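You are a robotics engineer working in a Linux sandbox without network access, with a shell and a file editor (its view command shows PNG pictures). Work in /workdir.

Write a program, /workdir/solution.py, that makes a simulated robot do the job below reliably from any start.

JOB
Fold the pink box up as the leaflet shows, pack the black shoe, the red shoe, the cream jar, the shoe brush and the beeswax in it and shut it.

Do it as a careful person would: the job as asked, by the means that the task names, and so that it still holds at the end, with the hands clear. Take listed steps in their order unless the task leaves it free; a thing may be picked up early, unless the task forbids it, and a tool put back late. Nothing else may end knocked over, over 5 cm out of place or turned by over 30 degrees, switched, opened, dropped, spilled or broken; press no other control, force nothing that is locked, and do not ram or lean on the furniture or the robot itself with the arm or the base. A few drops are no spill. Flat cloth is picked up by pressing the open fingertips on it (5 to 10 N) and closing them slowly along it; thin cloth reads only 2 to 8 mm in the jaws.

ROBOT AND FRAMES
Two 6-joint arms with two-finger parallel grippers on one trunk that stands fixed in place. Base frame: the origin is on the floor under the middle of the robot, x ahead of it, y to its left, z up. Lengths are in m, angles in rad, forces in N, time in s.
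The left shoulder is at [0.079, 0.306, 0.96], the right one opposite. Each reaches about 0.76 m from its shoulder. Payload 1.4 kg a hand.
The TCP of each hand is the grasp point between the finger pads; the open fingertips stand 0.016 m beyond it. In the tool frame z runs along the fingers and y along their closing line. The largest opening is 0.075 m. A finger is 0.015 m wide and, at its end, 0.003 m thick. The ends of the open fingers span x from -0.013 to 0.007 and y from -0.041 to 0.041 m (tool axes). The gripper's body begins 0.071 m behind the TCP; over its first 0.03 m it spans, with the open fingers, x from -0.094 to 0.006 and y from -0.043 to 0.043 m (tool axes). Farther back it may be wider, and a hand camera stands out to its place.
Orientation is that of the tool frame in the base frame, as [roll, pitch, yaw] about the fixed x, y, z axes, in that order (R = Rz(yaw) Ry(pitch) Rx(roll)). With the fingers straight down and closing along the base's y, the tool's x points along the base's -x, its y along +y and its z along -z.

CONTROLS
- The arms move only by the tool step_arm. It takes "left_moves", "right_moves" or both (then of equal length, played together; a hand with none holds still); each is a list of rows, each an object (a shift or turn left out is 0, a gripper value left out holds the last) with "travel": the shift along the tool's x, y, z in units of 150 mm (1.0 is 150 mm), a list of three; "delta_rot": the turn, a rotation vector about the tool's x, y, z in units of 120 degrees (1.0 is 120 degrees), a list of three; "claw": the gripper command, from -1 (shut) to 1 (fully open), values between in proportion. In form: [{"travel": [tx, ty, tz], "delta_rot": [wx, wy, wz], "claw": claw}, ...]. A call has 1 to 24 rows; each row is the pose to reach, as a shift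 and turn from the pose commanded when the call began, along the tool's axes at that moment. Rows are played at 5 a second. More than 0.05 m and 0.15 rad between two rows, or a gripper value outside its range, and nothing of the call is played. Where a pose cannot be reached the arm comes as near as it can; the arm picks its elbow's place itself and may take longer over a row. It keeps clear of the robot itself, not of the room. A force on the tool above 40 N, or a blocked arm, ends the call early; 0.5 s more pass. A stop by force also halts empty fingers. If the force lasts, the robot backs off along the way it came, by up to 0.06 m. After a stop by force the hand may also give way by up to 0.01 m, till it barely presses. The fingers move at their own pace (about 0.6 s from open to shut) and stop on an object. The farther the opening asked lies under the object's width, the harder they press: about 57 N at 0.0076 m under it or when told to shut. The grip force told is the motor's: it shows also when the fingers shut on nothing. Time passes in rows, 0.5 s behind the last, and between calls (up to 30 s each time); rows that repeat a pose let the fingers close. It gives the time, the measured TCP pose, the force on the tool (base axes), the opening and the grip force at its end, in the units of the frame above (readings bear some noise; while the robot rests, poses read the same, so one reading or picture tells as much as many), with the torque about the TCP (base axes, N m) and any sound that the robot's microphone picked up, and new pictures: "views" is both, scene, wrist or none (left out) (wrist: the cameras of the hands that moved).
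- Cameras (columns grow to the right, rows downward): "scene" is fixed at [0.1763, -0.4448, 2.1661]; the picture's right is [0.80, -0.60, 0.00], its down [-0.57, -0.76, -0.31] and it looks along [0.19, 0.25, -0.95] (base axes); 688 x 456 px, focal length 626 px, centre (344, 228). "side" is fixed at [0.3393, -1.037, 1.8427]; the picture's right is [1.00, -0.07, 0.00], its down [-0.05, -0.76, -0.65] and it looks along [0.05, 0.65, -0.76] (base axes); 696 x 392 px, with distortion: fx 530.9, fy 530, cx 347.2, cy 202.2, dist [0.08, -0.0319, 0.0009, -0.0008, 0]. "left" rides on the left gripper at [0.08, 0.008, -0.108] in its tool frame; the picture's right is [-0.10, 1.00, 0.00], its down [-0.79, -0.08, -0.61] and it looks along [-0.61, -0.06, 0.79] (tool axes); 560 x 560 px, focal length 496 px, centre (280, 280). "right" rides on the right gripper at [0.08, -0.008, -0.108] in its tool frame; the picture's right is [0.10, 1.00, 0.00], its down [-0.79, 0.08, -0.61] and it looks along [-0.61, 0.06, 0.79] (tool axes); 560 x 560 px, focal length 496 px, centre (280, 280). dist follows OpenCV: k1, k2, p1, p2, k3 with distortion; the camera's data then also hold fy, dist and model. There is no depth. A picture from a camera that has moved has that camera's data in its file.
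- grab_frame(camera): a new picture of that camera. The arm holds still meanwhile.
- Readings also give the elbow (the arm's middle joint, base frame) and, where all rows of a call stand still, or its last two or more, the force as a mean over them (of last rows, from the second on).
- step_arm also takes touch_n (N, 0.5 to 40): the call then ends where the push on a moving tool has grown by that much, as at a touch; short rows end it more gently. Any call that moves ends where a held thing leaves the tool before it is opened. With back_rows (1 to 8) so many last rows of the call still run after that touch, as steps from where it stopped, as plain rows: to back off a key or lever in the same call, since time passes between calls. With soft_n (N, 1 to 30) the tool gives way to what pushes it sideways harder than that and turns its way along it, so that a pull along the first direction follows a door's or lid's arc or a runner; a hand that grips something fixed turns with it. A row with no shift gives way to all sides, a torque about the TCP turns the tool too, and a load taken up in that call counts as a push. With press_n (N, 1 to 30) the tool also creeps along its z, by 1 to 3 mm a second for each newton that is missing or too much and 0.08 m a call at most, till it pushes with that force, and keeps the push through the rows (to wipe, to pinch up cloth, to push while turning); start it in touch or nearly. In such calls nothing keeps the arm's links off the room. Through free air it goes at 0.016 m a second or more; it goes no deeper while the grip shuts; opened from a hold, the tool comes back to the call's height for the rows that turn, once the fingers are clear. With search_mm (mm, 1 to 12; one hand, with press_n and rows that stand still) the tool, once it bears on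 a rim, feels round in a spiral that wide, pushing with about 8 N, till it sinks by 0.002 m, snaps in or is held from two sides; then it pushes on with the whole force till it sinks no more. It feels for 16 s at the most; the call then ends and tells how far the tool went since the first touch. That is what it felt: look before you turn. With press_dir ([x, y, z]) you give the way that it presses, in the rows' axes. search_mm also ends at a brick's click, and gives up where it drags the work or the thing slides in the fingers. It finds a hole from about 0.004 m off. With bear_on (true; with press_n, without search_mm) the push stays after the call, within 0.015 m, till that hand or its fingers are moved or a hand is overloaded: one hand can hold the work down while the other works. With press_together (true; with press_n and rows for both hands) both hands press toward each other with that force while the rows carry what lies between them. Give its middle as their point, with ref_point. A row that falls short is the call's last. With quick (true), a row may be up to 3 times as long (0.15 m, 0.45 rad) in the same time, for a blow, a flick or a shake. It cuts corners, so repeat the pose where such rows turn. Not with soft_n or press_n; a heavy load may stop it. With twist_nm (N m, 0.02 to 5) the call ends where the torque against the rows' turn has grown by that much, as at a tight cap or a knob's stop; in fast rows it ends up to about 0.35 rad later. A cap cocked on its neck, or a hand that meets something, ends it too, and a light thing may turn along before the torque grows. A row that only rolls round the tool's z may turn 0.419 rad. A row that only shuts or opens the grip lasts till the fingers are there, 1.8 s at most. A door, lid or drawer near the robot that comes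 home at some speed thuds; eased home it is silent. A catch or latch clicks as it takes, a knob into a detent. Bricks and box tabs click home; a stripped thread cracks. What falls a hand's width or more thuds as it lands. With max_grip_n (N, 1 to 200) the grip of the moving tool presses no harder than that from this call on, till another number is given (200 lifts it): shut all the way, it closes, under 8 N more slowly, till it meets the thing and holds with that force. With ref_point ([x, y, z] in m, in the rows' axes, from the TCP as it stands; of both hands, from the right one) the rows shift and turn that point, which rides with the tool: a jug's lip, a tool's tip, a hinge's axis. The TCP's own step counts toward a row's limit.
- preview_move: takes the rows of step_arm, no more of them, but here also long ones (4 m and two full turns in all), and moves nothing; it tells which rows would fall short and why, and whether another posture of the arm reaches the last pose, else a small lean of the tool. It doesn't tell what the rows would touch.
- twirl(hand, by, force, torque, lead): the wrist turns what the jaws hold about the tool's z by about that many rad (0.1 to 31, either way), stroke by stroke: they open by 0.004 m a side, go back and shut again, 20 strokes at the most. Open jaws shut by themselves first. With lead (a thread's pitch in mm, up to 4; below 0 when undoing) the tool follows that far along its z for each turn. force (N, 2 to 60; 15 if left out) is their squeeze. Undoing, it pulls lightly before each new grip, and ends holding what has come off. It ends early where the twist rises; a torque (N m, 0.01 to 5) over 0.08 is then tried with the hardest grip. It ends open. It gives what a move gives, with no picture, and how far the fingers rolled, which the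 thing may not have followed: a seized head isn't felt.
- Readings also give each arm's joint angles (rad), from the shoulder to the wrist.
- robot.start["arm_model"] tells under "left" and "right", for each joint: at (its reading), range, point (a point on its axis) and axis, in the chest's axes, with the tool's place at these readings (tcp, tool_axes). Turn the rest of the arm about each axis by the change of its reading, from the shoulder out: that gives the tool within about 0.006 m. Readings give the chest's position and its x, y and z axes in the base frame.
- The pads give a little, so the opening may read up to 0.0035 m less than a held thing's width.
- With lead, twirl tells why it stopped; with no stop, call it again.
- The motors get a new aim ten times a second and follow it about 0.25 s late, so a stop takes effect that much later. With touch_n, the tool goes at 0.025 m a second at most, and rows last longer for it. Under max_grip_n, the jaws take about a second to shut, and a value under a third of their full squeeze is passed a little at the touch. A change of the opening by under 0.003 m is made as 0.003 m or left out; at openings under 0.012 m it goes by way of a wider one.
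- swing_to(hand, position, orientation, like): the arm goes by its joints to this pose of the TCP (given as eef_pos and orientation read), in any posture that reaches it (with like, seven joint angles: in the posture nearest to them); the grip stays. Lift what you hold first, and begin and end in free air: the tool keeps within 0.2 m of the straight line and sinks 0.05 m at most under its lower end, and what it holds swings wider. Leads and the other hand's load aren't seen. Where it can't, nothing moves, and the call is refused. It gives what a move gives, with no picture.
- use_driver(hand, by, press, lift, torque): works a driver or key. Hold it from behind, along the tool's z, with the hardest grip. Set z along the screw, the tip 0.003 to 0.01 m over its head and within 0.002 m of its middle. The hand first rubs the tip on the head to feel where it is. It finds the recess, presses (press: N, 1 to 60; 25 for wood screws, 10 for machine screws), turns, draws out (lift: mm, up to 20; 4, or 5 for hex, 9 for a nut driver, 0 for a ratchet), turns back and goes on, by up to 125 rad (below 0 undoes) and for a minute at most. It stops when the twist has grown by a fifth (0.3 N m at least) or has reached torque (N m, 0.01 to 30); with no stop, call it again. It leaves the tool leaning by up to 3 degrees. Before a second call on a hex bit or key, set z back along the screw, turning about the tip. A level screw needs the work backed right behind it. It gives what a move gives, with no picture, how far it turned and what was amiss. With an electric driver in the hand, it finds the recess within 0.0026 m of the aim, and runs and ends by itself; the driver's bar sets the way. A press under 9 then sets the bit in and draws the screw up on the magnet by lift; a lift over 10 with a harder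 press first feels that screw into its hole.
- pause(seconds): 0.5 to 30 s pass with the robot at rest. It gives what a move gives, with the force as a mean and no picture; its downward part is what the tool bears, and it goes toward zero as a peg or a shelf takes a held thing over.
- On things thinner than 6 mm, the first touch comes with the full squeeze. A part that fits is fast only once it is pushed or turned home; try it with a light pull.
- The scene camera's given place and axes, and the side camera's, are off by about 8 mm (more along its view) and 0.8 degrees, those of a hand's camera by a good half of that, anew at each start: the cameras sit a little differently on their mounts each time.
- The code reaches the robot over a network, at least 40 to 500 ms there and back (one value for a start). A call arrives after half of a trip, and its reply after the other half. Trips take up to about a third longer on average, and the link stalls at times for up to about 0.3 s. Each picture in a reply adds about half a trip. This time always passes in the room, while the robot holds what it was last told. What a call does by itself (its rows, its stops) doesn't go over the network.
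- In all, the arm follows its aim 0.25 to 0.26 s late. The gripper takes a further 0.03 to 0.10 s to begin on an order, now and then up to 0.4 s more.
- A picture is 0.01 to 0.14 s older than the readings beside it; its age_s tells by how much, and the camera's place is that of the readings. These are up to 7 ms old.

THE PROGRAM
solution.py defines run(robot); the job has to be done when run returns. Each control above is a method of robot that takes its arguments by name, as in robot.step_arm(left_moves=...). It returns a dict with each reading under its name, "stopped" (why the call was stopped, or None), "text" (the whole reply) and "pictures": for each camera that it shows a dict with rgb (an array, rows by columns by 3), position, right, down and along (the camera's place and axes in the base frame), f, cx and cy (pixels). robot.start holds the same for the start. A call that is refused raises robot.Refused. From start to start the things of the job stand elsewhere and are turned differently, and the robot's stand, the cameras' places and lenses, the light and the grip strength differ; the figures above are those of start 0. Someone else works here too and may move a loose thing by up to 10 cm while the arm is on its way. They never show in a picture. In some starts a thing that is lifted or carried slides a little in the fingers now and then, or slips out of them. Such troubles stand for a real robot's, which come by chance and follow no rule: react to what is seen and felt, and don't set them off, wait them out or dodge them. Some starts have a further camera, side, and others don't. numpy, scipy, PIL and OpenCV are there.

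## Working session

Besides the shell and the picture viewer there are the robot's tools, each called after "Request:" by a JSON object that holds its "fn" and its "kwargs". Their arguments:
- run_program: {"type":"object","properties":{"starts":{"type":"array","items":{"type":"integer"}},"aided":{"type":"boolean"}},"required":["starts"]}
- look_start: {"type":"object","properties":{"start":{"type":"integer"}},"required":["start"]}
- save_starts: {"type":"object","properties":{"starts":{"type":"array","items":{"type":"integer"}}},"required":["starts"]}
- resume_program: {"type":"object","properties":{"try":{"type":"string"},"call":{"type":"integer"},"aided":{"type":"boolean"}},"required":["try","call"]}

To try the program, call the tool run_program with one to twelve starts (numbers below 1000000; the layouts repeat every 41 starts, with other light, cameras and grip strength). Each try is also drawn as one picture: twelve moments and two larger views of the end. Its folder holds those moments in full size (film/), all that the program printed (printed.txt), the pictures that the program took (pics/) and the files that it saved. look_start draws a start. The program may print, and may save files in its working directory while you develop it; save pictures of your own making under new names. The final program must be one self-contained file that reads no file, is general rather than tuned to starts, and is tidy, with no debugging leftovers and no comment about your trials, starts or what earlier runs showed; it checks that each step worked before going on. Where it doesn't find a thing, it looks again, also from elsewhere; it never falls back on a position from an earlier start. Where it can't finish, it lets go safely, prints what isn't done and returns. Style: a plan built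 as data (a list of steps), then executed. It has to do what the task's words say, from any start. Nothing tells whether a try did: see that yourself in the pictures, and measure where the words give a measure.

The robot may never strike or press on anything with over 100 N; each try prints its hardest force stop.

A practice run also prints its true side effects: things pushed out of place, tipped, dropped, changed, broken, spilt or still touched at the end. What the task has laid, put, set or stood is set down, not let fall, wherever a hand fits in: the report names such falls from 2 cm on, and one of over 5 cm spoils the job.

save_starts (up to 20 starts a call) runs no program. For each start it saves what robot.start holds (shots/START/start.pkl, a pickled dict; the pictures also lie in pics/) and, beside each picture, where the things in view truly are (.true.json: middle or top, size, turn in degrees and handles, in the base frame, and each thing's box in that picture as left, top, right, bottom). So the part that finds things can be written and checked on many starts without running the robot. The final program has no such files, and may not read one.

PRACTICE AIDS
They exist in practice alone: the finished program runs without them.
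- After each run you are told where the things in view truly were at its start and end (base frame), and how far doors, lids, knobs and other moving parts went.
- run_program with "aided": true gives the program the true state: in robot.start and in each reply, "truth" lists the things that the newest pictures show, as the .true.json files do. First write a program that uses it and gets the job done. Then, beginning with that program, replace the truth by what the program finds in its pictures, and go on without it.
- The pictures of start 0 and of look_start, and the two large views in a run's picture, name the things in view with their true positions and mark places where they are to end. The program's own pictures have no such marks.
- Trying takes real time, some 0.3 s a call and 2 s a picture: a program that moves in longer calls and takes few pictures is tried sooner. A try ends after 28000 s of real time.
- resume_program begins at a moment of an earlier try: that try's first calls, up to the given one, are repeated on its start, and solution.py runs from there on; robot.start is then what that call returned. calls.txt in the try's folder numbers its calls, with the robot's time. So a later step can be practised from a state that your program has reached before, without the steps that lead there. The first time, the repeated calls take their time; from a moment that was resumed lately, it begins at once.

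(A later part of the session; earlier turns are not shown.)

View /workdir/v/a.png

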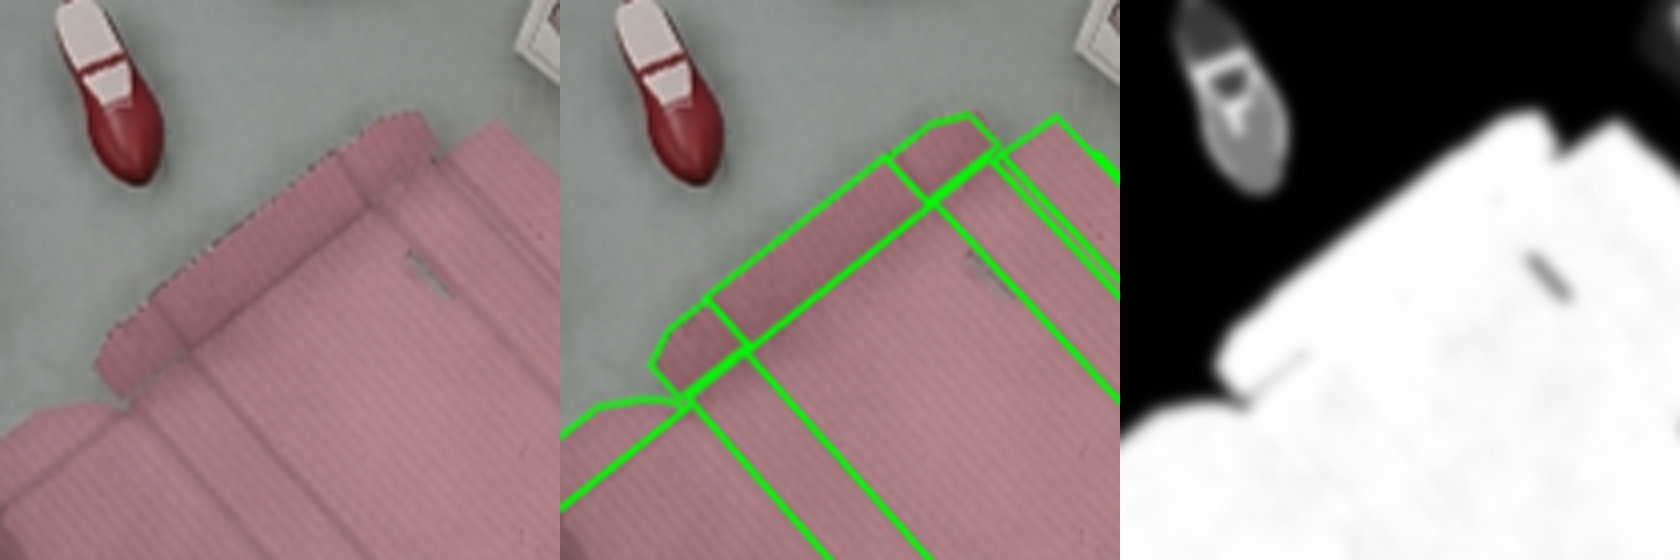

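```bash
cd /workdir && cat > ed.py <<'EOF'
def sub(path, old, new, count=1):
    p='/workdir/src/'+path if not path.startswith('/') else path; s=open(p).read()
    assert s.count(old)>=1, (path, old[:60])
    assert count!=1 or s.count(old)==1, ('many', path, old[:60])
    open(p,'w').write(s.replace(old,new))
def between(path, a, b, new):
    p='/workdir/src/'+path; s=open(p).read(); i=s.index(a); j=s.index(b,i+1) if b else len(s)
    open(p,'w').write(s[:i]+new+s[j:])
EOF
python3 - <<'EOF'
from ed import *
sub('g_fold.py','''def expect(condition, trouble):
    if not condition:
        raise Stuck(trouble)


''','')
sub('a_geom.py','''    """A step cannot be finished."""
''','''    """A step cannot be finished."""


def expect(condition, trouble):
    if not condition:
        raise Stuck(trouble)
''')
sub('d_things.py','''SURE = {"black shoe": 0.46, "red shoe": 0.4, "cream jar": 0.38, "shoe brush": 0.62, "beeswax": 0.58}     # matches good enough''',
'''SURE = {"black shoe": 0.42, "red shoe": 0.4, "cream jar": 0.36, "shoe brush": 0.6, "beeswax": 0.6}     # matches good enough
LIKELY = {name: 0.7 * match for name, match in SURE.items()}                                        # where a thing is expected''')
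between('e_start.py','def find_thing(','def calibration_views(','''def peek(arm, target, like=None, distance=260):
    """A picture of a spot, taken as steeply as can be and from a pose that is like another one."""
    choices = grid((-10, 5, 20, 35), [0], range(-120, 121, 20))
    poses = stack([Pose(aimed(upright(arm.hand, target, *choice), target, distance), OPEN) for choice in choices])
    room = sweep(arm, poses, arm.cell.obstacles(), spare=-10)[0]
    expect(room.max() > 5, f"the {arm.hand} hand cannot get a view")
    costs = length(solve(arm.hand, poses.tool) - solve(arm.hand, arm.goal.tool if like is None else like)) + choices[:, 0] / 25
    travel(arm, poses[np.where(room > 5, costs, np.inf).argmin()])
    return arm.cell.look(arm.hand)


def table_tiles(cell):
    return grid(np.arange(cell.near_edge + 90, 800, 180), np.arange(cell.left_edge - 90, -720, -180))


def find_thing(cell, view, name):
    """Look for a thing where it was, and then all over the table."""
    searches = [([cell.things[name][:2, 3]], 20, SURE[name])] if name in cell.things else []
    for centres, reach, enough in searches + [(table_tiles(cell), 94, SURE[name])]:
        score, pose = see_thing(view, cell.world, name, centres, reach)
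        if score > enough and cell.inside_table(pose[:2, 3]) > -5:
            cell.things[name] = pose
            return True
    return False


def look_round(cell, names):
    """Search the table with the hands' cameras, for things that the camera over it does not show."""
    spots = grid(cell.near_edge + np.array([90, 290]), np.arange(cell.left_edge - 90, -640, -200))
    for spot in sorted(spots, key=lambda spot: (spot[1] * (1 if "brush" in names[0] or "shoe" not in names[0] else -1), spot[0])):
        arm = cell.arms[HANDS[int(spot[1] < 0)]]
        if all(name in cell.things for name in names):
            break
        with contextlib.suppress(Stuck, cell.robot.Refused):
            park(cell, OTHER[arm.hand])
            view = peek(arm, (*spot, TABLE), distance=370)
            for name in names:
                if name not in cell.things:
                    find_thing(cell, view, name)
    park(cell)


def survey(cell, surroundings=False):
    """With the hands parked, see where the box and the loose things are, and if wanted all else."""
    world = cell.world
    park(cell)
    view = cell.look("scene")
    find_box(world, view)
    if surroundings:
        cell.near_edge, cell.left_edge = see_table(view, world)
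    missing = [name for name in THINGS if name not in cell.packed and not find_thing(cell, view, name)]
    if surroundings:
        leaflet, match = see_leaflet(view, world)
        expect(match > 0.6, "the leaflet cannot be made out")
        cell.fixtures = apply(leaflet, LEAFLET)
        cell.fixtures = np.r_[cell.fixtures, see_bystanders(view, world, cell.obstacles())]
    unknown = [name for name in missing if name not in cell.things]
    if unknown:
        park(cell, back=1)
        view = cell.look("scene")
        unknown = [name for name in unknown if not find_thing(cell, view, name)]
    if unknown and all(arm.calibrated for arm in cell.arms.values()):
        look_round(cell, unknown)
    print("  survey", world.state[:3], believed(world), "|", truebox(), hinges(), "missing", missing, thing_errors(cell))  #D


''')
sub('e_start.py','''    searches = [([cell.things[name][:2, 3]], 20, SURE[name])] if name in cell.things else []
    for centres, reach, enough in searches + [(table_tiles(cell), 94, SURE[name])]:
        score, pose = see_thing(view, cell.world, name, centres, reach)
        if score > enough and''','''    tiles = grid(np.arange(cell.near_edge + 90, 800, 180), np.arange(cell.left_edge - 90, -720, -180))
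    last = [([cell.things[name][:2, 3]], 20)] if name in cell.things else []
    for centres, reach in last + [(tiles, 94)]:
        score, pose = see_thing(view, cell.world, name, centres, reach)
        if score > SURE[name] and''')
between('e_start.py','def table_tiles(','def find_thing(','')
sub('e_start.py','''    for spot in sorted(spots, key=lambda spot: (spot[1] * (1 if "brush" in names[0] or "shoe" not in names[0] else -1), spot[0])):''','''    for spot in sorted(spots, key=lambda spot: spot[1]):''')
between('h_pack.py','def look_for(','    pick.frame = cell.things[name] = seen','''def look_for(cell, view, name, expected):
    """A thing's pose near where it is expected, turned as little from that as can be."""
    score, seen = see_thing(view, cell.world, name, [expected[:2, 3]], 26, expected[2, 3] - TABLE)
    print("  look", name, "%.2f" % score, None if seen is None else place_of(seen) - place_of(expected))  #D
    if score > LIKELY[name]:
        return shift(*seen[:3, 3]) @ rz(place_of(expected)[2] + wrap(place_of(seen)[2] - place_of(expected)[2], min(LOOKS[name][3], 180)))


def pick_up(cell, name, pick):
    arm = pick.arm
    park(cell, OTHER[arm.hand])
    seen = look_for(cell, peek(arm, apply(pick.frame, (0, 0, 15)), pick.at(HOVER, OPEN, True).tool), name, pick.frame)
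    if seen is None:
        del cell.things[name]
    expect(seen is not None and (apart(seen, pick.frame) < (20, 20)).all(), f"the {name} is not where it was")
''')
sub('h_pack.py','''    _, near, down = pick.outline()
''','''    above, near, down = pick.outline()
    travel(arm, above)
''')
sub('h_pack.py','look_for(cell, arm, name, held)','look_for(cell, cell.look(arm.hand), name, held)')
sub('h_pack.py','look_for(cell, arm, name, goal)','look_for(cell, cell.look(arm.hand), name, goal)')
# sides
between('g_fold.py','def meet_edge(','class Clamp(','''def meet_edge(stroke, force):
    """Push the finger against the flap's edge, and take the place where it stops for the edge's. Tells if it does stop."""
    touch_table(stroke, stroke.beside(10), stroke.beside(0, (0, -2)))
    stroke.arm.move(stroke.beside(0, (-3, -3), 0), stroke.beside(0, (-force, -2), 0), step=6)
    if length(stroke.miss()[:2]) > 16:
        return False
    stroke.frame = shift(*np.clip(stroke.miss()[:2], -10, 10)) @ stroke.frame
    stroke.arm.move(stroke.beside(0, (-force, -2), 0), step=6)
    show("anch", stroke)
    return True


def lift_side(cell, name, stroke, hold):
    """A first, short stroke leaves the edge a little off the table, so that the second gets under it."""
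    with in_place(cell, stroke, hold) as arm:
        frame = stroke.frame
        cell.world.set_angle(name, 0, 15)
        for angle in range(10, 39, 4) if meet_edge(stroke, stroke.FIRM) else ():
            arm.move(stroke.along_arc(angle, 0, 0, stroke.FIRM), step=3)
            show(angle, stroke)
            if stroke.push()[0] > -6:
                arm.move(stroke.at(-20, 25, stroke.LEAN, stroke.GAP))
            if stroke.place()[1] > stroke.WIDTH * sin(23) - CARD / 2:
                break
        stroke.frame = frame
        arm.move(stroke.beside(12), step=12)
        if not meet_edge(stroke, 8):
            arm.move(stroke.beside(0))
        arm.move(*[stroke.along_arc(angle, 5, 3, 8) for angle in range(10, 71, 5)], step=3)
        show("up", stroke)
        lifted = stroke.push()[0] < -2.5
        stroke.frame = frame
        arm.move(stroke.at(stroke.place()[0], 35, stroke.LEAN, stroke.GAP), stroke.beside(35), stroke.beside(60), step=10)
        expect(lifted, f"the {name} slipped off the finger")
        cell.world.set_angle(name, 43, 5)


''')
sub('g_fold.py','''        cell.world.set_angle(name, cell.world.angle(name), 20)
''','''        cell.world.set_angle(name, 0, 30)
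''')
sub('g_fold.py','np.linspace(80, 146, 12)','np.linspace(80, clamp.PEAK, 12)')
sub('g_fold.py','    RADIUS = 15.0\n','    RADIUS, PEAK = 18.0, 152.0\n')
sub('g_fold.py','self.around(145, press=3)','self.around(self.PEAK, press=3)')
# deep pinch
sub('f_plan.py','''def front_pinches(*places, **options):
    return pinches([shift(x, -67.4, 31) for x in places], 9.6, **options)''','''def front_pinches(*places, height=31):
    return pinches([shift(x, -67.4, height) for x in places], 9.6)''')
sub('f_plan.py','''def pinches(walls, thickness, leans=(-30, -15, 0, 15, 30)):
    return [Pinch(wall, thickness, roll, lean) for wall in walls for roll in (0, 180) for lean in leans]''','''def pinches(walls, thickness):
    return [Pinch(wall, thickness, roll, lean) for wall in walls for roll in (0, 180) for lean in (-30, -15, 0, 15, 30)]''')
sub('g_fold.py','''Ways(front_pinches(-60, 0, 60), swept({**angles, "lid": 22}, name, 45, 70, 86, without=FRONT)))]''','''Ways(front_pinches(-60, 0, 60, height=15), swept({**angles, "lid": 22}, name, 20, 45, 70, 86, without=FRONT)))]''')
sub('g_fold.py','''        show(34, stroke)
''','''        show(34, stroke)
        expect(stroke.push()[0] < -0.7, "the fingers did not get under the lid")
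''')
sub('g_fold.py','''cell.world.set_angle(name, 42, 15)''','''cell.world.set_angle(name, 0, 30)''')
sub('g_fold.py','''        cell.world.set_angle("lid", 1, 2)''','''        cell.world.set_angle(name, 42, 15)
        cell.world.set_angle("lid", 1, 2)''')
sub('f_plan.py','''        if not len(index):
            return []
''','''        if not len(index) or beam_distance(apply(box, self.body[::2])).min(initial=ENOUGH) < 6:
            return []
''')
sub('k_run.py','''        self.act(cell, self.name, *ways)
''','''        self.act(cell, self.name, *ways)
        survey(cell)
        expect(self.done(cell), f"the {self.name} did not stay folded")
''')
sub('k_run.py','''        transfer(cell, self.name, *ways)
''','''        transfer(cell, self.name, *ways)
        survey(cell)
''')
sub('k_run.py','''    step.perform(cell, ways)
    survey(cell)
''','''    step.perform(cell, ways)
''')
EOF
cat dryrun.py; sed -n 1,12p dev.py | cut -c1-100
```

```text
# python3 dryrun.py N [N...]: the whole plan against an ideal robot, with the surroundings seen in saved start N
import json, pickle, sys, time, os, traceback
src = ''.join(open('/workdir/src/' + f).read() for f in sorted(os.listdir('/workdir/src')) if f.endswith('.py')) + open('/workdir/dev.py').read()
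open('/tmp/dry_src.py', 'w').write(src); exec(compile(src, '/tmp/dry_src.py', 'exec'))
verbose = os.environ.get('V')
class R:
    class Refused(Exception): pass
_rp = Arm.read_pose
Arm.read_pose = lambda s: forward(s.hand, s.plan(s.goal)[0]) if hasattr(s, 'trim') else _rp(s)
Arm.gap = lambda s: max(s.goal.gap, 2) if hasattr(s, 'trim') else 75
Arm.push = lambda s: s.goal.force
Arm.resume0 = Arm.resume
def _res(s):
    if not hasattr(s, 'trim'): s.resume0()
Arm.resume = _res
def fake(s, name, **a):
    DEV.calls += 1
    for k in ('left_moves', 'right_moves'):
        last = np.eye(4)
        for m in a.get(k, []):
            p = nudge(np.r_[np.array(m['travel'])*150, np.array(m['delta_rot'])*120]); d = inverse(last) @ p; last = p
            if not (np.linalg.norm(d[:3,3]) < 50 and np.linalg.norm(turn_of(d)) < 8.59): LOG.append('ROW TOO LONG %s %s %s' % (d[:3,3], turn_of(d), [f.name for f in traceback.extract_stack()[-6:-1]]))
    return dict(stopped=None, text='')
Cell.call = fake
LOG = []
def print(*a):
    if not str(a[0]).startswith((' ', 'CHECK')): LOG.append(' '.join(map(str, a)))
def truth_world(cell, n):
    T = {t['name']: t for t in json.load(open(f'/workdir/shots/{n}/pics/000_scene.true.json'))['things']}
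    cell.near_edge, cell.left_edge, leaf, _ = pickle.load(open('/workdir/v/layouts.pkl', 'rb'))[int(n) if int(n) != 37 else 1]
    b = T['pink box inside']; cell.world.state[:3] = b['top'][0] * 1000, b['top'][1] * 1000, b['yaw']
    lasts = [(cell.near_edge + x, cell.left_edge + y) for x in (135, 280) for y in (-902, -990, -1075)]
    cell.fixtures = np.concatenate([apply(box_at(*leaf), LEAFLET)] + [apply(box_at(*l, 0), grid(range(-40, 41, 10), range(-24, 25, 8), (2, 28, 55))) for l in (lasts[:3] + lasts[4:])])
    for k in THINGS:
        t = T[k]; cell.things[k] = box_at(*(np.array(t['centre'][:2]) * 1000), t['yaw'] + (0 if t['size'][0] >= t['size'][1] else 90))
    cell.look = lambda c: None
def survey(cell, surroundings=False):
    if not len(cell.fixtures):
        truth_world(cell, R.n)
        LOG.append('near %.0f left %.0f box %s %s' % (cell.near_edge, cell.left_edge, cell.world.state[:3], {n[:3]: np.round(place_of(p)).astype(int).tolist() for n, p in cell.things.items()}))
    park(cell)
def calibrate(cell, hand):
    for p in calibration_views(cell, hand, 14)[:7]: travel(cell.arms[hand], p)
    cell.arms[hand].calibrated = True
check_box = show = checkpoint = lambda *a: None
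look_for = lambda cell, arm, name, expected: expected
def expect(c, t):
    if not c and any(k in t for k in ('no place', 'no way', 'cannot')): raise Stuck(t)
_withdraw = withdraw
def withdraw(cell):
    e = sys.exc_info()[2]
    if e: LOG.append('      at ' + ' '.join('%s:%d' % (f.name, f.lineno) for f in traceback.extract_tb(e)[2:]))
    for a in cell.arms.values(): a.load = None
    _withdraw(cell)
for n in sys.argv[1:] if __name__ == '__main__' else ():
    R.n = n; R.start = pickle.load(open(f'/workdir/shots/{n}/start.pkl', 'rb')); LOG.clear(); DEV.calls = DEV.stage = 0
    t = time.time()
    try: run(R())
    except Exception: LOG.append(traceback.format_exc())
    open(f'/workdir/v/dry_{n}.txt', 'w').write('\n'.join(LOG) + '\n')
    if verbose: _print('\n'.join(LOG))
    sc = [int(l.split('score ')[1].split()[0]) for l in LOG if l.startswith('== DO')]
    _print(n, LOG[-1][:60].strip(), '| calls', DEV.calls, 'cpu %.0f' % (time.time()-t), 'legs', sum('== leg' in l for l in LOG), 'aside', sum('== aside' in l for l in LOG), 'setbacks', sum('Setback' in l for l in LOG), 'long', sum('TOO LONG' in l for l in LOG), 'scores', *sc, flush=True)
import pickle, base64, sys, time
np.set_printoptions(precision=1, suppress=True, linewidth=200)
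SHORT = {'pink box '+k: v for k, v in {'left side':'SL','right side':'SR','left front ear':'FL','rig
class DEV: truth = {}; seen = []; calls = 0; cell = None; resume = None; stage = 0; until = 99; log 
_print = print
def print(*a, **k):
    """Everything goes to log.txt; only the outline is printed."""
    if DEV.log is None: DEV.log = open('log.txt', 'w')
    _print(*a, file=DEV.log, flush=True)
    if not str(a[0]).startswith(('  ', ' ', '==', 'CHECK')): _print(*a)
def _take(r):
    if r.get('truth'): DEV.seen = [t['name'] for t in r['truth']]
```

```bash
cd /workdir && python3 - <<'EOF'
from ed import *
sub('e_start.py','''        arm.move(Pose(back), Pose(shift(z=35) @ back), step=10)
''','''        arm.move(Pose(back), Pose(shift(z=35) @ back), step=10)
        while arm.goal.tool[2, 3] < TABLE + 200:
            arm.move(Pose(shift(z=45) @ arm.goal.tool))
''')
sub('/workdir/dryrun.py','look_for = lambda cell, arm, name, expected','look_for = lambda cell, view, name, expected')
EOF
cat > summ.py <<'EOF'
# python3 summ.py RUN : one line per start, and the lines before each setback
import sys,glob,re
n=int(sys.argv[2]) if len(sys.argv)>2 else 2
for f in sorted(glob.glob(f'/workdir/runs/{int(sys.argv[1]):03d}_*/log.txt')):
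    L=[l.rstrip() for l in open(f)]
    print('#####',f.split('/')[-2],'legs',sum('== leg' in l for l in L),'aside',sum('== aside' in l for l in L),L[-1][:60])
    do=''
    for i,l in enumerate(L):
        if l.startswith('== DO'): do=l
        if l.startswith('Setback'):
            print(do[6:150])
            for k in [k for k in L[max(i-12,0):i] if not k.startswith(('    see','CHECK','== DO'))][-n:] if n else []: print('   ',re.sub(r'\b(S[LR]|[FB][LR])(8[3-9]|9[012]) ?','',k)[:140])
            print(' ->',i,l[9:120])
EOF
(OMP_NUM_THREADS=1 python3 dryrun.py 0 11 22 5 & OMP_NUM_THREADS=1 python3 dryrun.py 18 13 4 7; wait); ./mk.sh empty.py
```

```text
18 The box is folded, packed and shut. | calls 439 cpu 12 legs 7 aside 5 setbacks 0 long 0 scores 13 14 12 14 22 20 22 18 14 22 17 13 16 20 18 20 12 22 15 18
0 The box is folded, packed and shut. | calls 456 cpu 15 legs 8 aside 4 setbacks 0 long 0 scores 21 15 14 14 22 22 22 16 16 13 17 13 16 22 18 12 18 18 7 19
13 The box is folded, packed and shut. | calls 472 cpu 12 legs 9 aside 4 setbacks 0 long 0 scores 22 22 14 14 22 22 22 16 15 20 16 13 19 22 21 16 15 10 18
11 The box is folded, packed and shut. | calls 497 cpu 16 legs 10 aside 7 setbacks 0 long 0 scores 21 15 14 14 22 22 22 16 16 13 17 13 16 20 19 16 12 18 15 16
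4 The box is folded, packed and shut. | calls 487 cpu 25 legs 12 aside 3 setbacks 2 long 0 scores 19 14 14 14 19 16 19 22 17 22 17 13 16 20 18 16 14 15 18
22 The box is folded, packed and shut. | calls 452 cpu 18 legs 10 aside 1 setbacks 0 long 0 scores 22 21 14 14 17 22 22 18 13 19 17 13 16 17 22 16 16 13 18
7 The box is folded, packed and shut. | calls 449 cpu 16 legs 8 aside 4 setbacks 0 long 0 scores 20 17 14 14 22 22 22 16 16 18 16 13 19 21 16 12 18 16 13 18
Still running in the background as job /tmp/bash_jobs.1000/feb5e78e8085 (pid 11577).
```

```bash
cd /workdir && kill -- -$(cat /tmp/bash_jobs.1000/feb5e78e8085/pid); OMP_NUM_THREADS=1 timeout 60 python3 -X faulthandler -c "
import faulthandler,sys; faulthandler.dump_traceback_later(45,exit=True)
sys.argv=['x','5']; exec(open('dryrun.py').read())" 2>&1 | tail -20; grep -B2 -A1 Setback v/dry_4.txt | cut -c1-200
```

```text
Timeout (0:00:45)!
Thread 0x00007f84c76b3780 (most recent call first):
  File "/tmp/dry_src.py", line 1922 in box_room
  File "/tmp/dry_src.py", line 1935 in <genexpr>
  File "/tmp/dry_src.py", line 1935 in route
  File "/tmp/dry_src.py", line 2250 in consider
  File "/tmp/dry_src.py", line 2257 in choose_station
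  File "/tmp/dry_src.py", line 2279 in easiest_first
  File "/tmp/dry_src.py", line 2392 in _deveasiest
  File "/tmp/dry_src.py", line 2310 in finish
  File "/tmp/dry_src.py", line 2325 in run
  File "<string>", line 58 in <module>
  File "<string>", line 3 in <module>
== leg [ 319. -145. -171.] [ 300.   120.  -117.1] 26 of 31 [(array([-100., -140.]), 0), (array([-95., 130.]), 30)]
== aside cream jar 14 right [ 510. -239.   85.] [ 189. -496.   60.]
Setback: there is no place to put the red shoe aside
      at easiest_first:2280 bring_box:2040 make_room:1905 expect:48
== station [300.  105.  -97.5] 2.30
== leg [ 319. -145. -171.] [ 300.   120.  -117.1] 26 of 31 [(array([-100., -140.]), 0), (array([-95., 130.]), 30)]
Setback: there is no place to put the red shoe aside
      at easiest_first:2280 bring_box:2040 make_room:1905 expect:48
```

```bash
cd /workdir && python3 - <<'EOF'
from ed import *
between('i_move.py','def route(','class Press:','''class Routes:
    """The ways on which the box has room to go from where it is: straight, or by a spot on which it is turned."""

    def __init__(self, cell):
        self.cell, self.start, self.spans = cell, place_of(cell.world.box()), {}
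        self.least = min(10, box_room(cell, cell.world.box()) - 2)

    def clear(self, boxes):
        return box_room(self.cell, boxes) >= self.least

    def span(self, spot):
        """The least and the greatest turn that the box can make on a spot."""
        if spot not in self.spans:
            self.spans[spot] = 1, -1
            if self.clear(glide([self.start, (*spot, self.start[2])])).all():
                clear = self.clear(box_at(*spot, self.start[2] + np.arange(0, 361, 6)))
                self.spans[spot] = 6 - 6 * np.cumprod(clear[::-1]).sum(), 6 * np.cumprod(clear).sum() - 6
        return self.spans[spot]

    def to(self, goal):
        """The box's poses on the shortest way to a goal, if there is one."""
        start, goal, options = self.start, place_of(goal), []
        turn = wrap(goal[2] - start[2])
        for turn in (turn, turn - np.copysign(360, turn)):
            options += [(turn, None)] + [(turn, spot) for spot in itertools.product(range(300, 501, 25), range(-160, 121, 40))]

        def stops(turn, spot):
            return np.array([start] + ([(*spot, start[2]), (*spot, start[2] + turn)] if spot else []) + [(*goal[:2], start[2] + turn)])

        for turn, spot in sorted(options, key=lambda option: length(np.diff(stops(*option), axis=0) * (1, 1, 4)).sum()):
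            if spot is None or self.span(spot)[0] <= turn <= self.span(spot)[1]:
                if self.clear(glide(stops(turn, spot)[-2:])).all():
                    return glide(stops(turn, spot))


''')
sub('i_move.py','boxes = route(cell, goal)','boxes = Routes(cell).to(goal)')
sub('k_run.py','route(cell, box) is not None','routes.to(box) is not None')
sub('k_run.py','    best = [-np.inf, None]\n','    routes, best = Routes(cell), [-np.inf, None]\n')
EOF
OMP_NUM_THREADS=1 V=1 timeout 200 python3 dryrun.py 5 | cut -c1-220
```

```text
== STAGE 0 calibrate the arms
near 195 left 359 box [ 401. -193.   -4.] {'bla': [306, 242, -118], 'red': [562, 193, 150], 'cre': [313, -436, -3], 'sho': [404, -375, -163], 'bee': [498, -437, -26]}
== STAGE 1 fold up the sides
== station [ 320.  -165.   -82.5] 2.80
== leg [ 401. -193.   -4.] [ 300.  -160.   -53.1] 17 of 25 [(array([ 85., 252.]), 30), (array([105., -91.]), 0)]
== aside shoe brush 14 right [ 404. -375. -163.] [ 229. -450.   90.]
== leg [ 401. -193.   -4.] [ 300.  -160.   -53.1] 17 of 25 [(array([ 85., 252.]), 30), (array([105., -91.]), 0)]
== leg [ 300.  -160.   -53.1] [ 320.  -165.   -82.5] 7 of 7 [(array([-142.,   88.]), 0), (array([142.,  88.]), 0)]
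== DO left side score 20 at [ 320.  -165.   -82.5] SideStroke l{sense-1, along0, pitch20} Hold r{}
== DO right side score 17 at [ 320.  -165.   -82.5] SideStroke r{sense1, along0, pitch0} Hold l{}
== DO left side score 14 at [ 320.  -165.   -82.5] Clamp r{sense-1, along0, pitch0}
== DO right side score 14 at [ 320.  -165.   -82.5] Clamp r{sense1, along0, pitch0}
== STAGE 2 fold the four ears in
== DO left back ear score 22 at [ 320.  -165.   -82.5] Grip l{pitch105, sense1, ahead0} Hold r{}
== station [300.  15. -90.] 0.54
== leg [ 320.  -165.   -82.5] [300.  15. -90.] 11 of 11 left
== DO right back ear score 18 at [300.  15. -90.] Grip r{pitch-75, sense-1, ahead0} Hold l{}
Setback: there is no place for the box at which the arms can go on
      at easiest_first:2303 choose_station:2285 expect:48
Setback: there is no place for the box at which the arms can go on
      at easiest_first:2303 choose_station:2285 expect:48
Setback: there is no place for the box at which the arms can go on
      at easiest_first:2303 choose_station:2285 expect:48
Setback: there is no place for the box at which the arms can go on
      at easiest_first:2303 choose_station:2285 expect:48
Setback: there is no place for the box at which the arms can go on
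      at easiest_first:2303 choose_station:2285 expect:48
Setback: there is no place for the box at which the arms can go on
      at easiest_first:2303 choose_station:2285 expect:48
Setback: there is no place for the box at which the arms can go on
      at easiest_first:2303 choose_station:2285 expect:48
Setback: there is no place for the box at which the arms can go on
      at easiest_first:2303 choose_station:2285 expect:48
Setback: there is no place for the box at which the arms can go on
      at easiest_first:2303 choose_station:2285 expect:48
Setback: there is no place for the box at which the arms can go on
      at easiest_first:2303 choose_station:2285 expect:48
Not done: fold the four ears in; fold the front wall up, over and into its slots; raise the back wall with the lid; fold the lid's wings in; fold the lid's flap in; pack the things; shut the lid
5 Not done: fold the four ears in; fold the front wall up, ove | calls 158 cpu 31 legs 4 aside 1 setbacks 10 long 0 scores 20 17 14 14 22 18
```

```bash
cd /workdir && cat > t7.py <<'EOF'
import sys; n=sys.argv[1]; sys.argv=['x']; exec(open('dryrun.py').read())
R.n=n; R.start=pickle.load(open(f'shots/{n}/start.pkl','rb')); cell=Cell(R()); truth_world(cell,n)
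_print(pickle.load(open('v/layouts.pkl','rb'))[int(n)])
for k in ('left side','right side'): cell.world.set_angle(k,88,1)
from scipy.ndimage import label
xs,ys,ws=np.arange(240,561,10),np.arange(-300,301,20),np.arange(-180,180,10)
t=time.time(); room=np.array([box_room(cell,box_at(*grid(xs,ys,[w]).T)).reshape(len(xs),len(ys)) for w in ws]); _print(time.time()-t)
lab,k=label(room>10)
for i,w in enumerate(ws):
    free=room[i]>10
    if w%30==0: _print(w,' '.join('%d:%s'%(y,'%d-%d'%(xs[free[:,j]].min(),xs[free[:,j]].max()) if free[:,j].any() else '-') for j,y in enumerate(ys) if y%60==0), set(lab[i].ravel())-{0})
EOF
python3 t7.py 5; python3 - <<'EOF'
import pickle,numpy as np
L=pickle.load(open('/workdir/v/layouts.pkl','rb'))
print([(n,int(L[n][0]),int(L[n][1]),np.round(L[n][2]).astype(int).tolist()) for n in range(41)])
EOF
```

```text
(np.float64(195.0), np.float64(359.0), array([ 618., -110.,    1.]), np.float64(0.984671440673992))
4.884303569793701
-180 -300:- -240:480-480 -180:300-450 -120:300-450 -60:300-450 0:300-450 60:300-450 120:300-450 180:300-450 240:300-450 300:300-440 {np.int32(1)}
-150 -300:440-450 -240:350-380 -180:340-370 -120:340-370 -60:340-370 0:340-360 60:340-360 120:340-360 180:340-360 240:340-370 300:340-380 {np.int32(1), np.int32(4)}
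-120 -300:330-340 -240:- -180:- -120:- -60:- 0:- 60:- 120:- 180:330-330 240:330-360 300:330-400 {np.int32(1), np.int32(5)}
-90 -300:290-330 -240:290-330 -180:290-330 -120:290-330 -60:290-330 0:290-330 60:290-330 120:290-330 180:290-330 240:290-370 300:290-560 {np.int32(1)}
-60 -300:- -240:- -180:- -120:- -60:- 0:- 60:- 120:330-330 180:330-470 240:330-560 300:- {np.int32(1)}
-30 -300:340-370 -240:340-370 -180:340-360 -120:340-360 -60:340-360 0:340-360 60:340-400 120:340-460 180:340-500 240:340-530 300:- {np.int32(1)}
0 -300:300-450 -240:300-450 -180:300-450 -120:300-450 -60:300-440 0:300-470 60:300-470 120:300-470 180:300-470 240:300-480 300:- {np.int32(1)}
30 -300:340-450 -240:340-420 -180:340-420 -120:340-420 -60:340-420 0:340-420 60:340-420 120:340-420 180:340-420 240:340-500 300:- {np.int32(1)}
60 -300:370-410 -240:370-410 -180:370-400 -120:370-400 -60:370-400 0:370-400 60:370-400 120:370-420 180:370-460 240:370-490 300:- {np.int32(1)}
90 -300:350-440 -240:350-440 -180:350-440 -120:350-440 -60:350-430 0:350-430 60:350-440 120:350-430 180:350-430 240:350-560 300:350-560 {np.int32(1)}
120 -300:- -240:370-410 -180:370-410 -120:370-410 -60:370-410 0:370-400 60:370-400 120:370-400 180:370-470 240:370-560 300:370-560 {np.int32(1)}
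150 -300:- -240:- -180:330-420 -120:330-420 -60:330-420 0:330-420 60:330-430 120:330-460 180:330-500 240:330-530 300:330-540 {np.int32(1)}
[(0, 291, 355, [718, -52, 15]), (1, 157, 305, [600, -166, -10]), (2, 237, 353, [638, -148, -3]), (3, 289, 455, [738, -18, 2]), (4, 155, 313, [580, -248, 2]), (5, 195, 359, [618, -110, 1]), (6, 285, 303, [690, -58, 6]), (7, 239, 303, [718, -142, 0]), (8, 245, 413, [648, 94, -4]), (9, 179, 353, [582, -226, 10]), (10, 187, 355, [626, 28, 0]), (11, 291, 355, [754, -144, -5]), (12, 175, 357, [586, -44, 11]), (13, 195, 405, [644, 6, 1]), (14, 193, 407, [588, -26, -2]), (15, 193, 357, [620, 22, 5]), (16, 191, 407, [648, -6, -4]), (17, 191, 255, [622, -180, 14]), (18, 185, 461, [580, 114, 2]), (19, 245, 363, [650, -76, 17]), (20, 239, 313, [658, -64, -7]), (21, 171, 307, [584, -90, 13]), (22, 195, 253, [622, -142, 16]), (23, 287, 357, [726, -144, 10]), (24, 243, 363, [700, 10, 4]), (25, 287, 305, [750, -174, -7]), (26, 241, 305, [680, -134, 6]), (27, 241, 407, [660, 4, -2]), (28, 243, 463, [678, -22, -16]), (29, 289, 355, [740, -10, 10]), (30, 187, 405, [658, -32, -4]), (31, 159, 357, [572, -166, -6]), (32, 187, 363, [638, -140, 5]), (33, 239, 413, [678, 54, -12]), (34, 195, 359, [630, -44, 16]), (35, 187, 363, [624, -24, 0]), (36, 187, 363, [642, 50, -2]), (37, 181, 267, [528, -160, -4]), (38, 289, 309, [766, -206, 0]), (39, 185, 353, [624, -52, 15]), (40, 295, 505, [708, 188, -6])]
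```

```bash
cd /workdir && python3 - <<'EOF'
from ed import *
sub('i_move.py','range(300, 501, 25), range(-160, 121, 40))','range(300, 501, 25), range(-160, 241, 40))')
sub('k_run.py','''        return moving * (box is not here) + max(overhang, 0) / 300 + 0.15 * setbacks_at(cell, box) ** 2''','''        lid_away = max(box[0, 1], 0)
        return moving * (box is not here) + max(overhang, 0) / 300 + 0.5 * lid_away + 0.15 * setbacks_at(cell, box) ** 2''')
EOF
cat > alldry.sh <<'EOF'
#!/bin/bash
cd /workdir; export OMP_NUM_THREADS=1
seq ${1:-0} ${2:-40} | xargs -P2 -I{} sh -c 'timeout 150 python3 dryrun.py {} || echo {} TIMEOUT' > v/alldry.txt
sort -n v/alldry.txt | sed 's/The box is folded, packed and shut./ok/' | cut -c1-150
EOF
chmod +x alldry.sh; ./mk.sh empty.py; (./alldry.sh > v/alldry_out.txt 2>&1 &)
```

```text
(no output)
```

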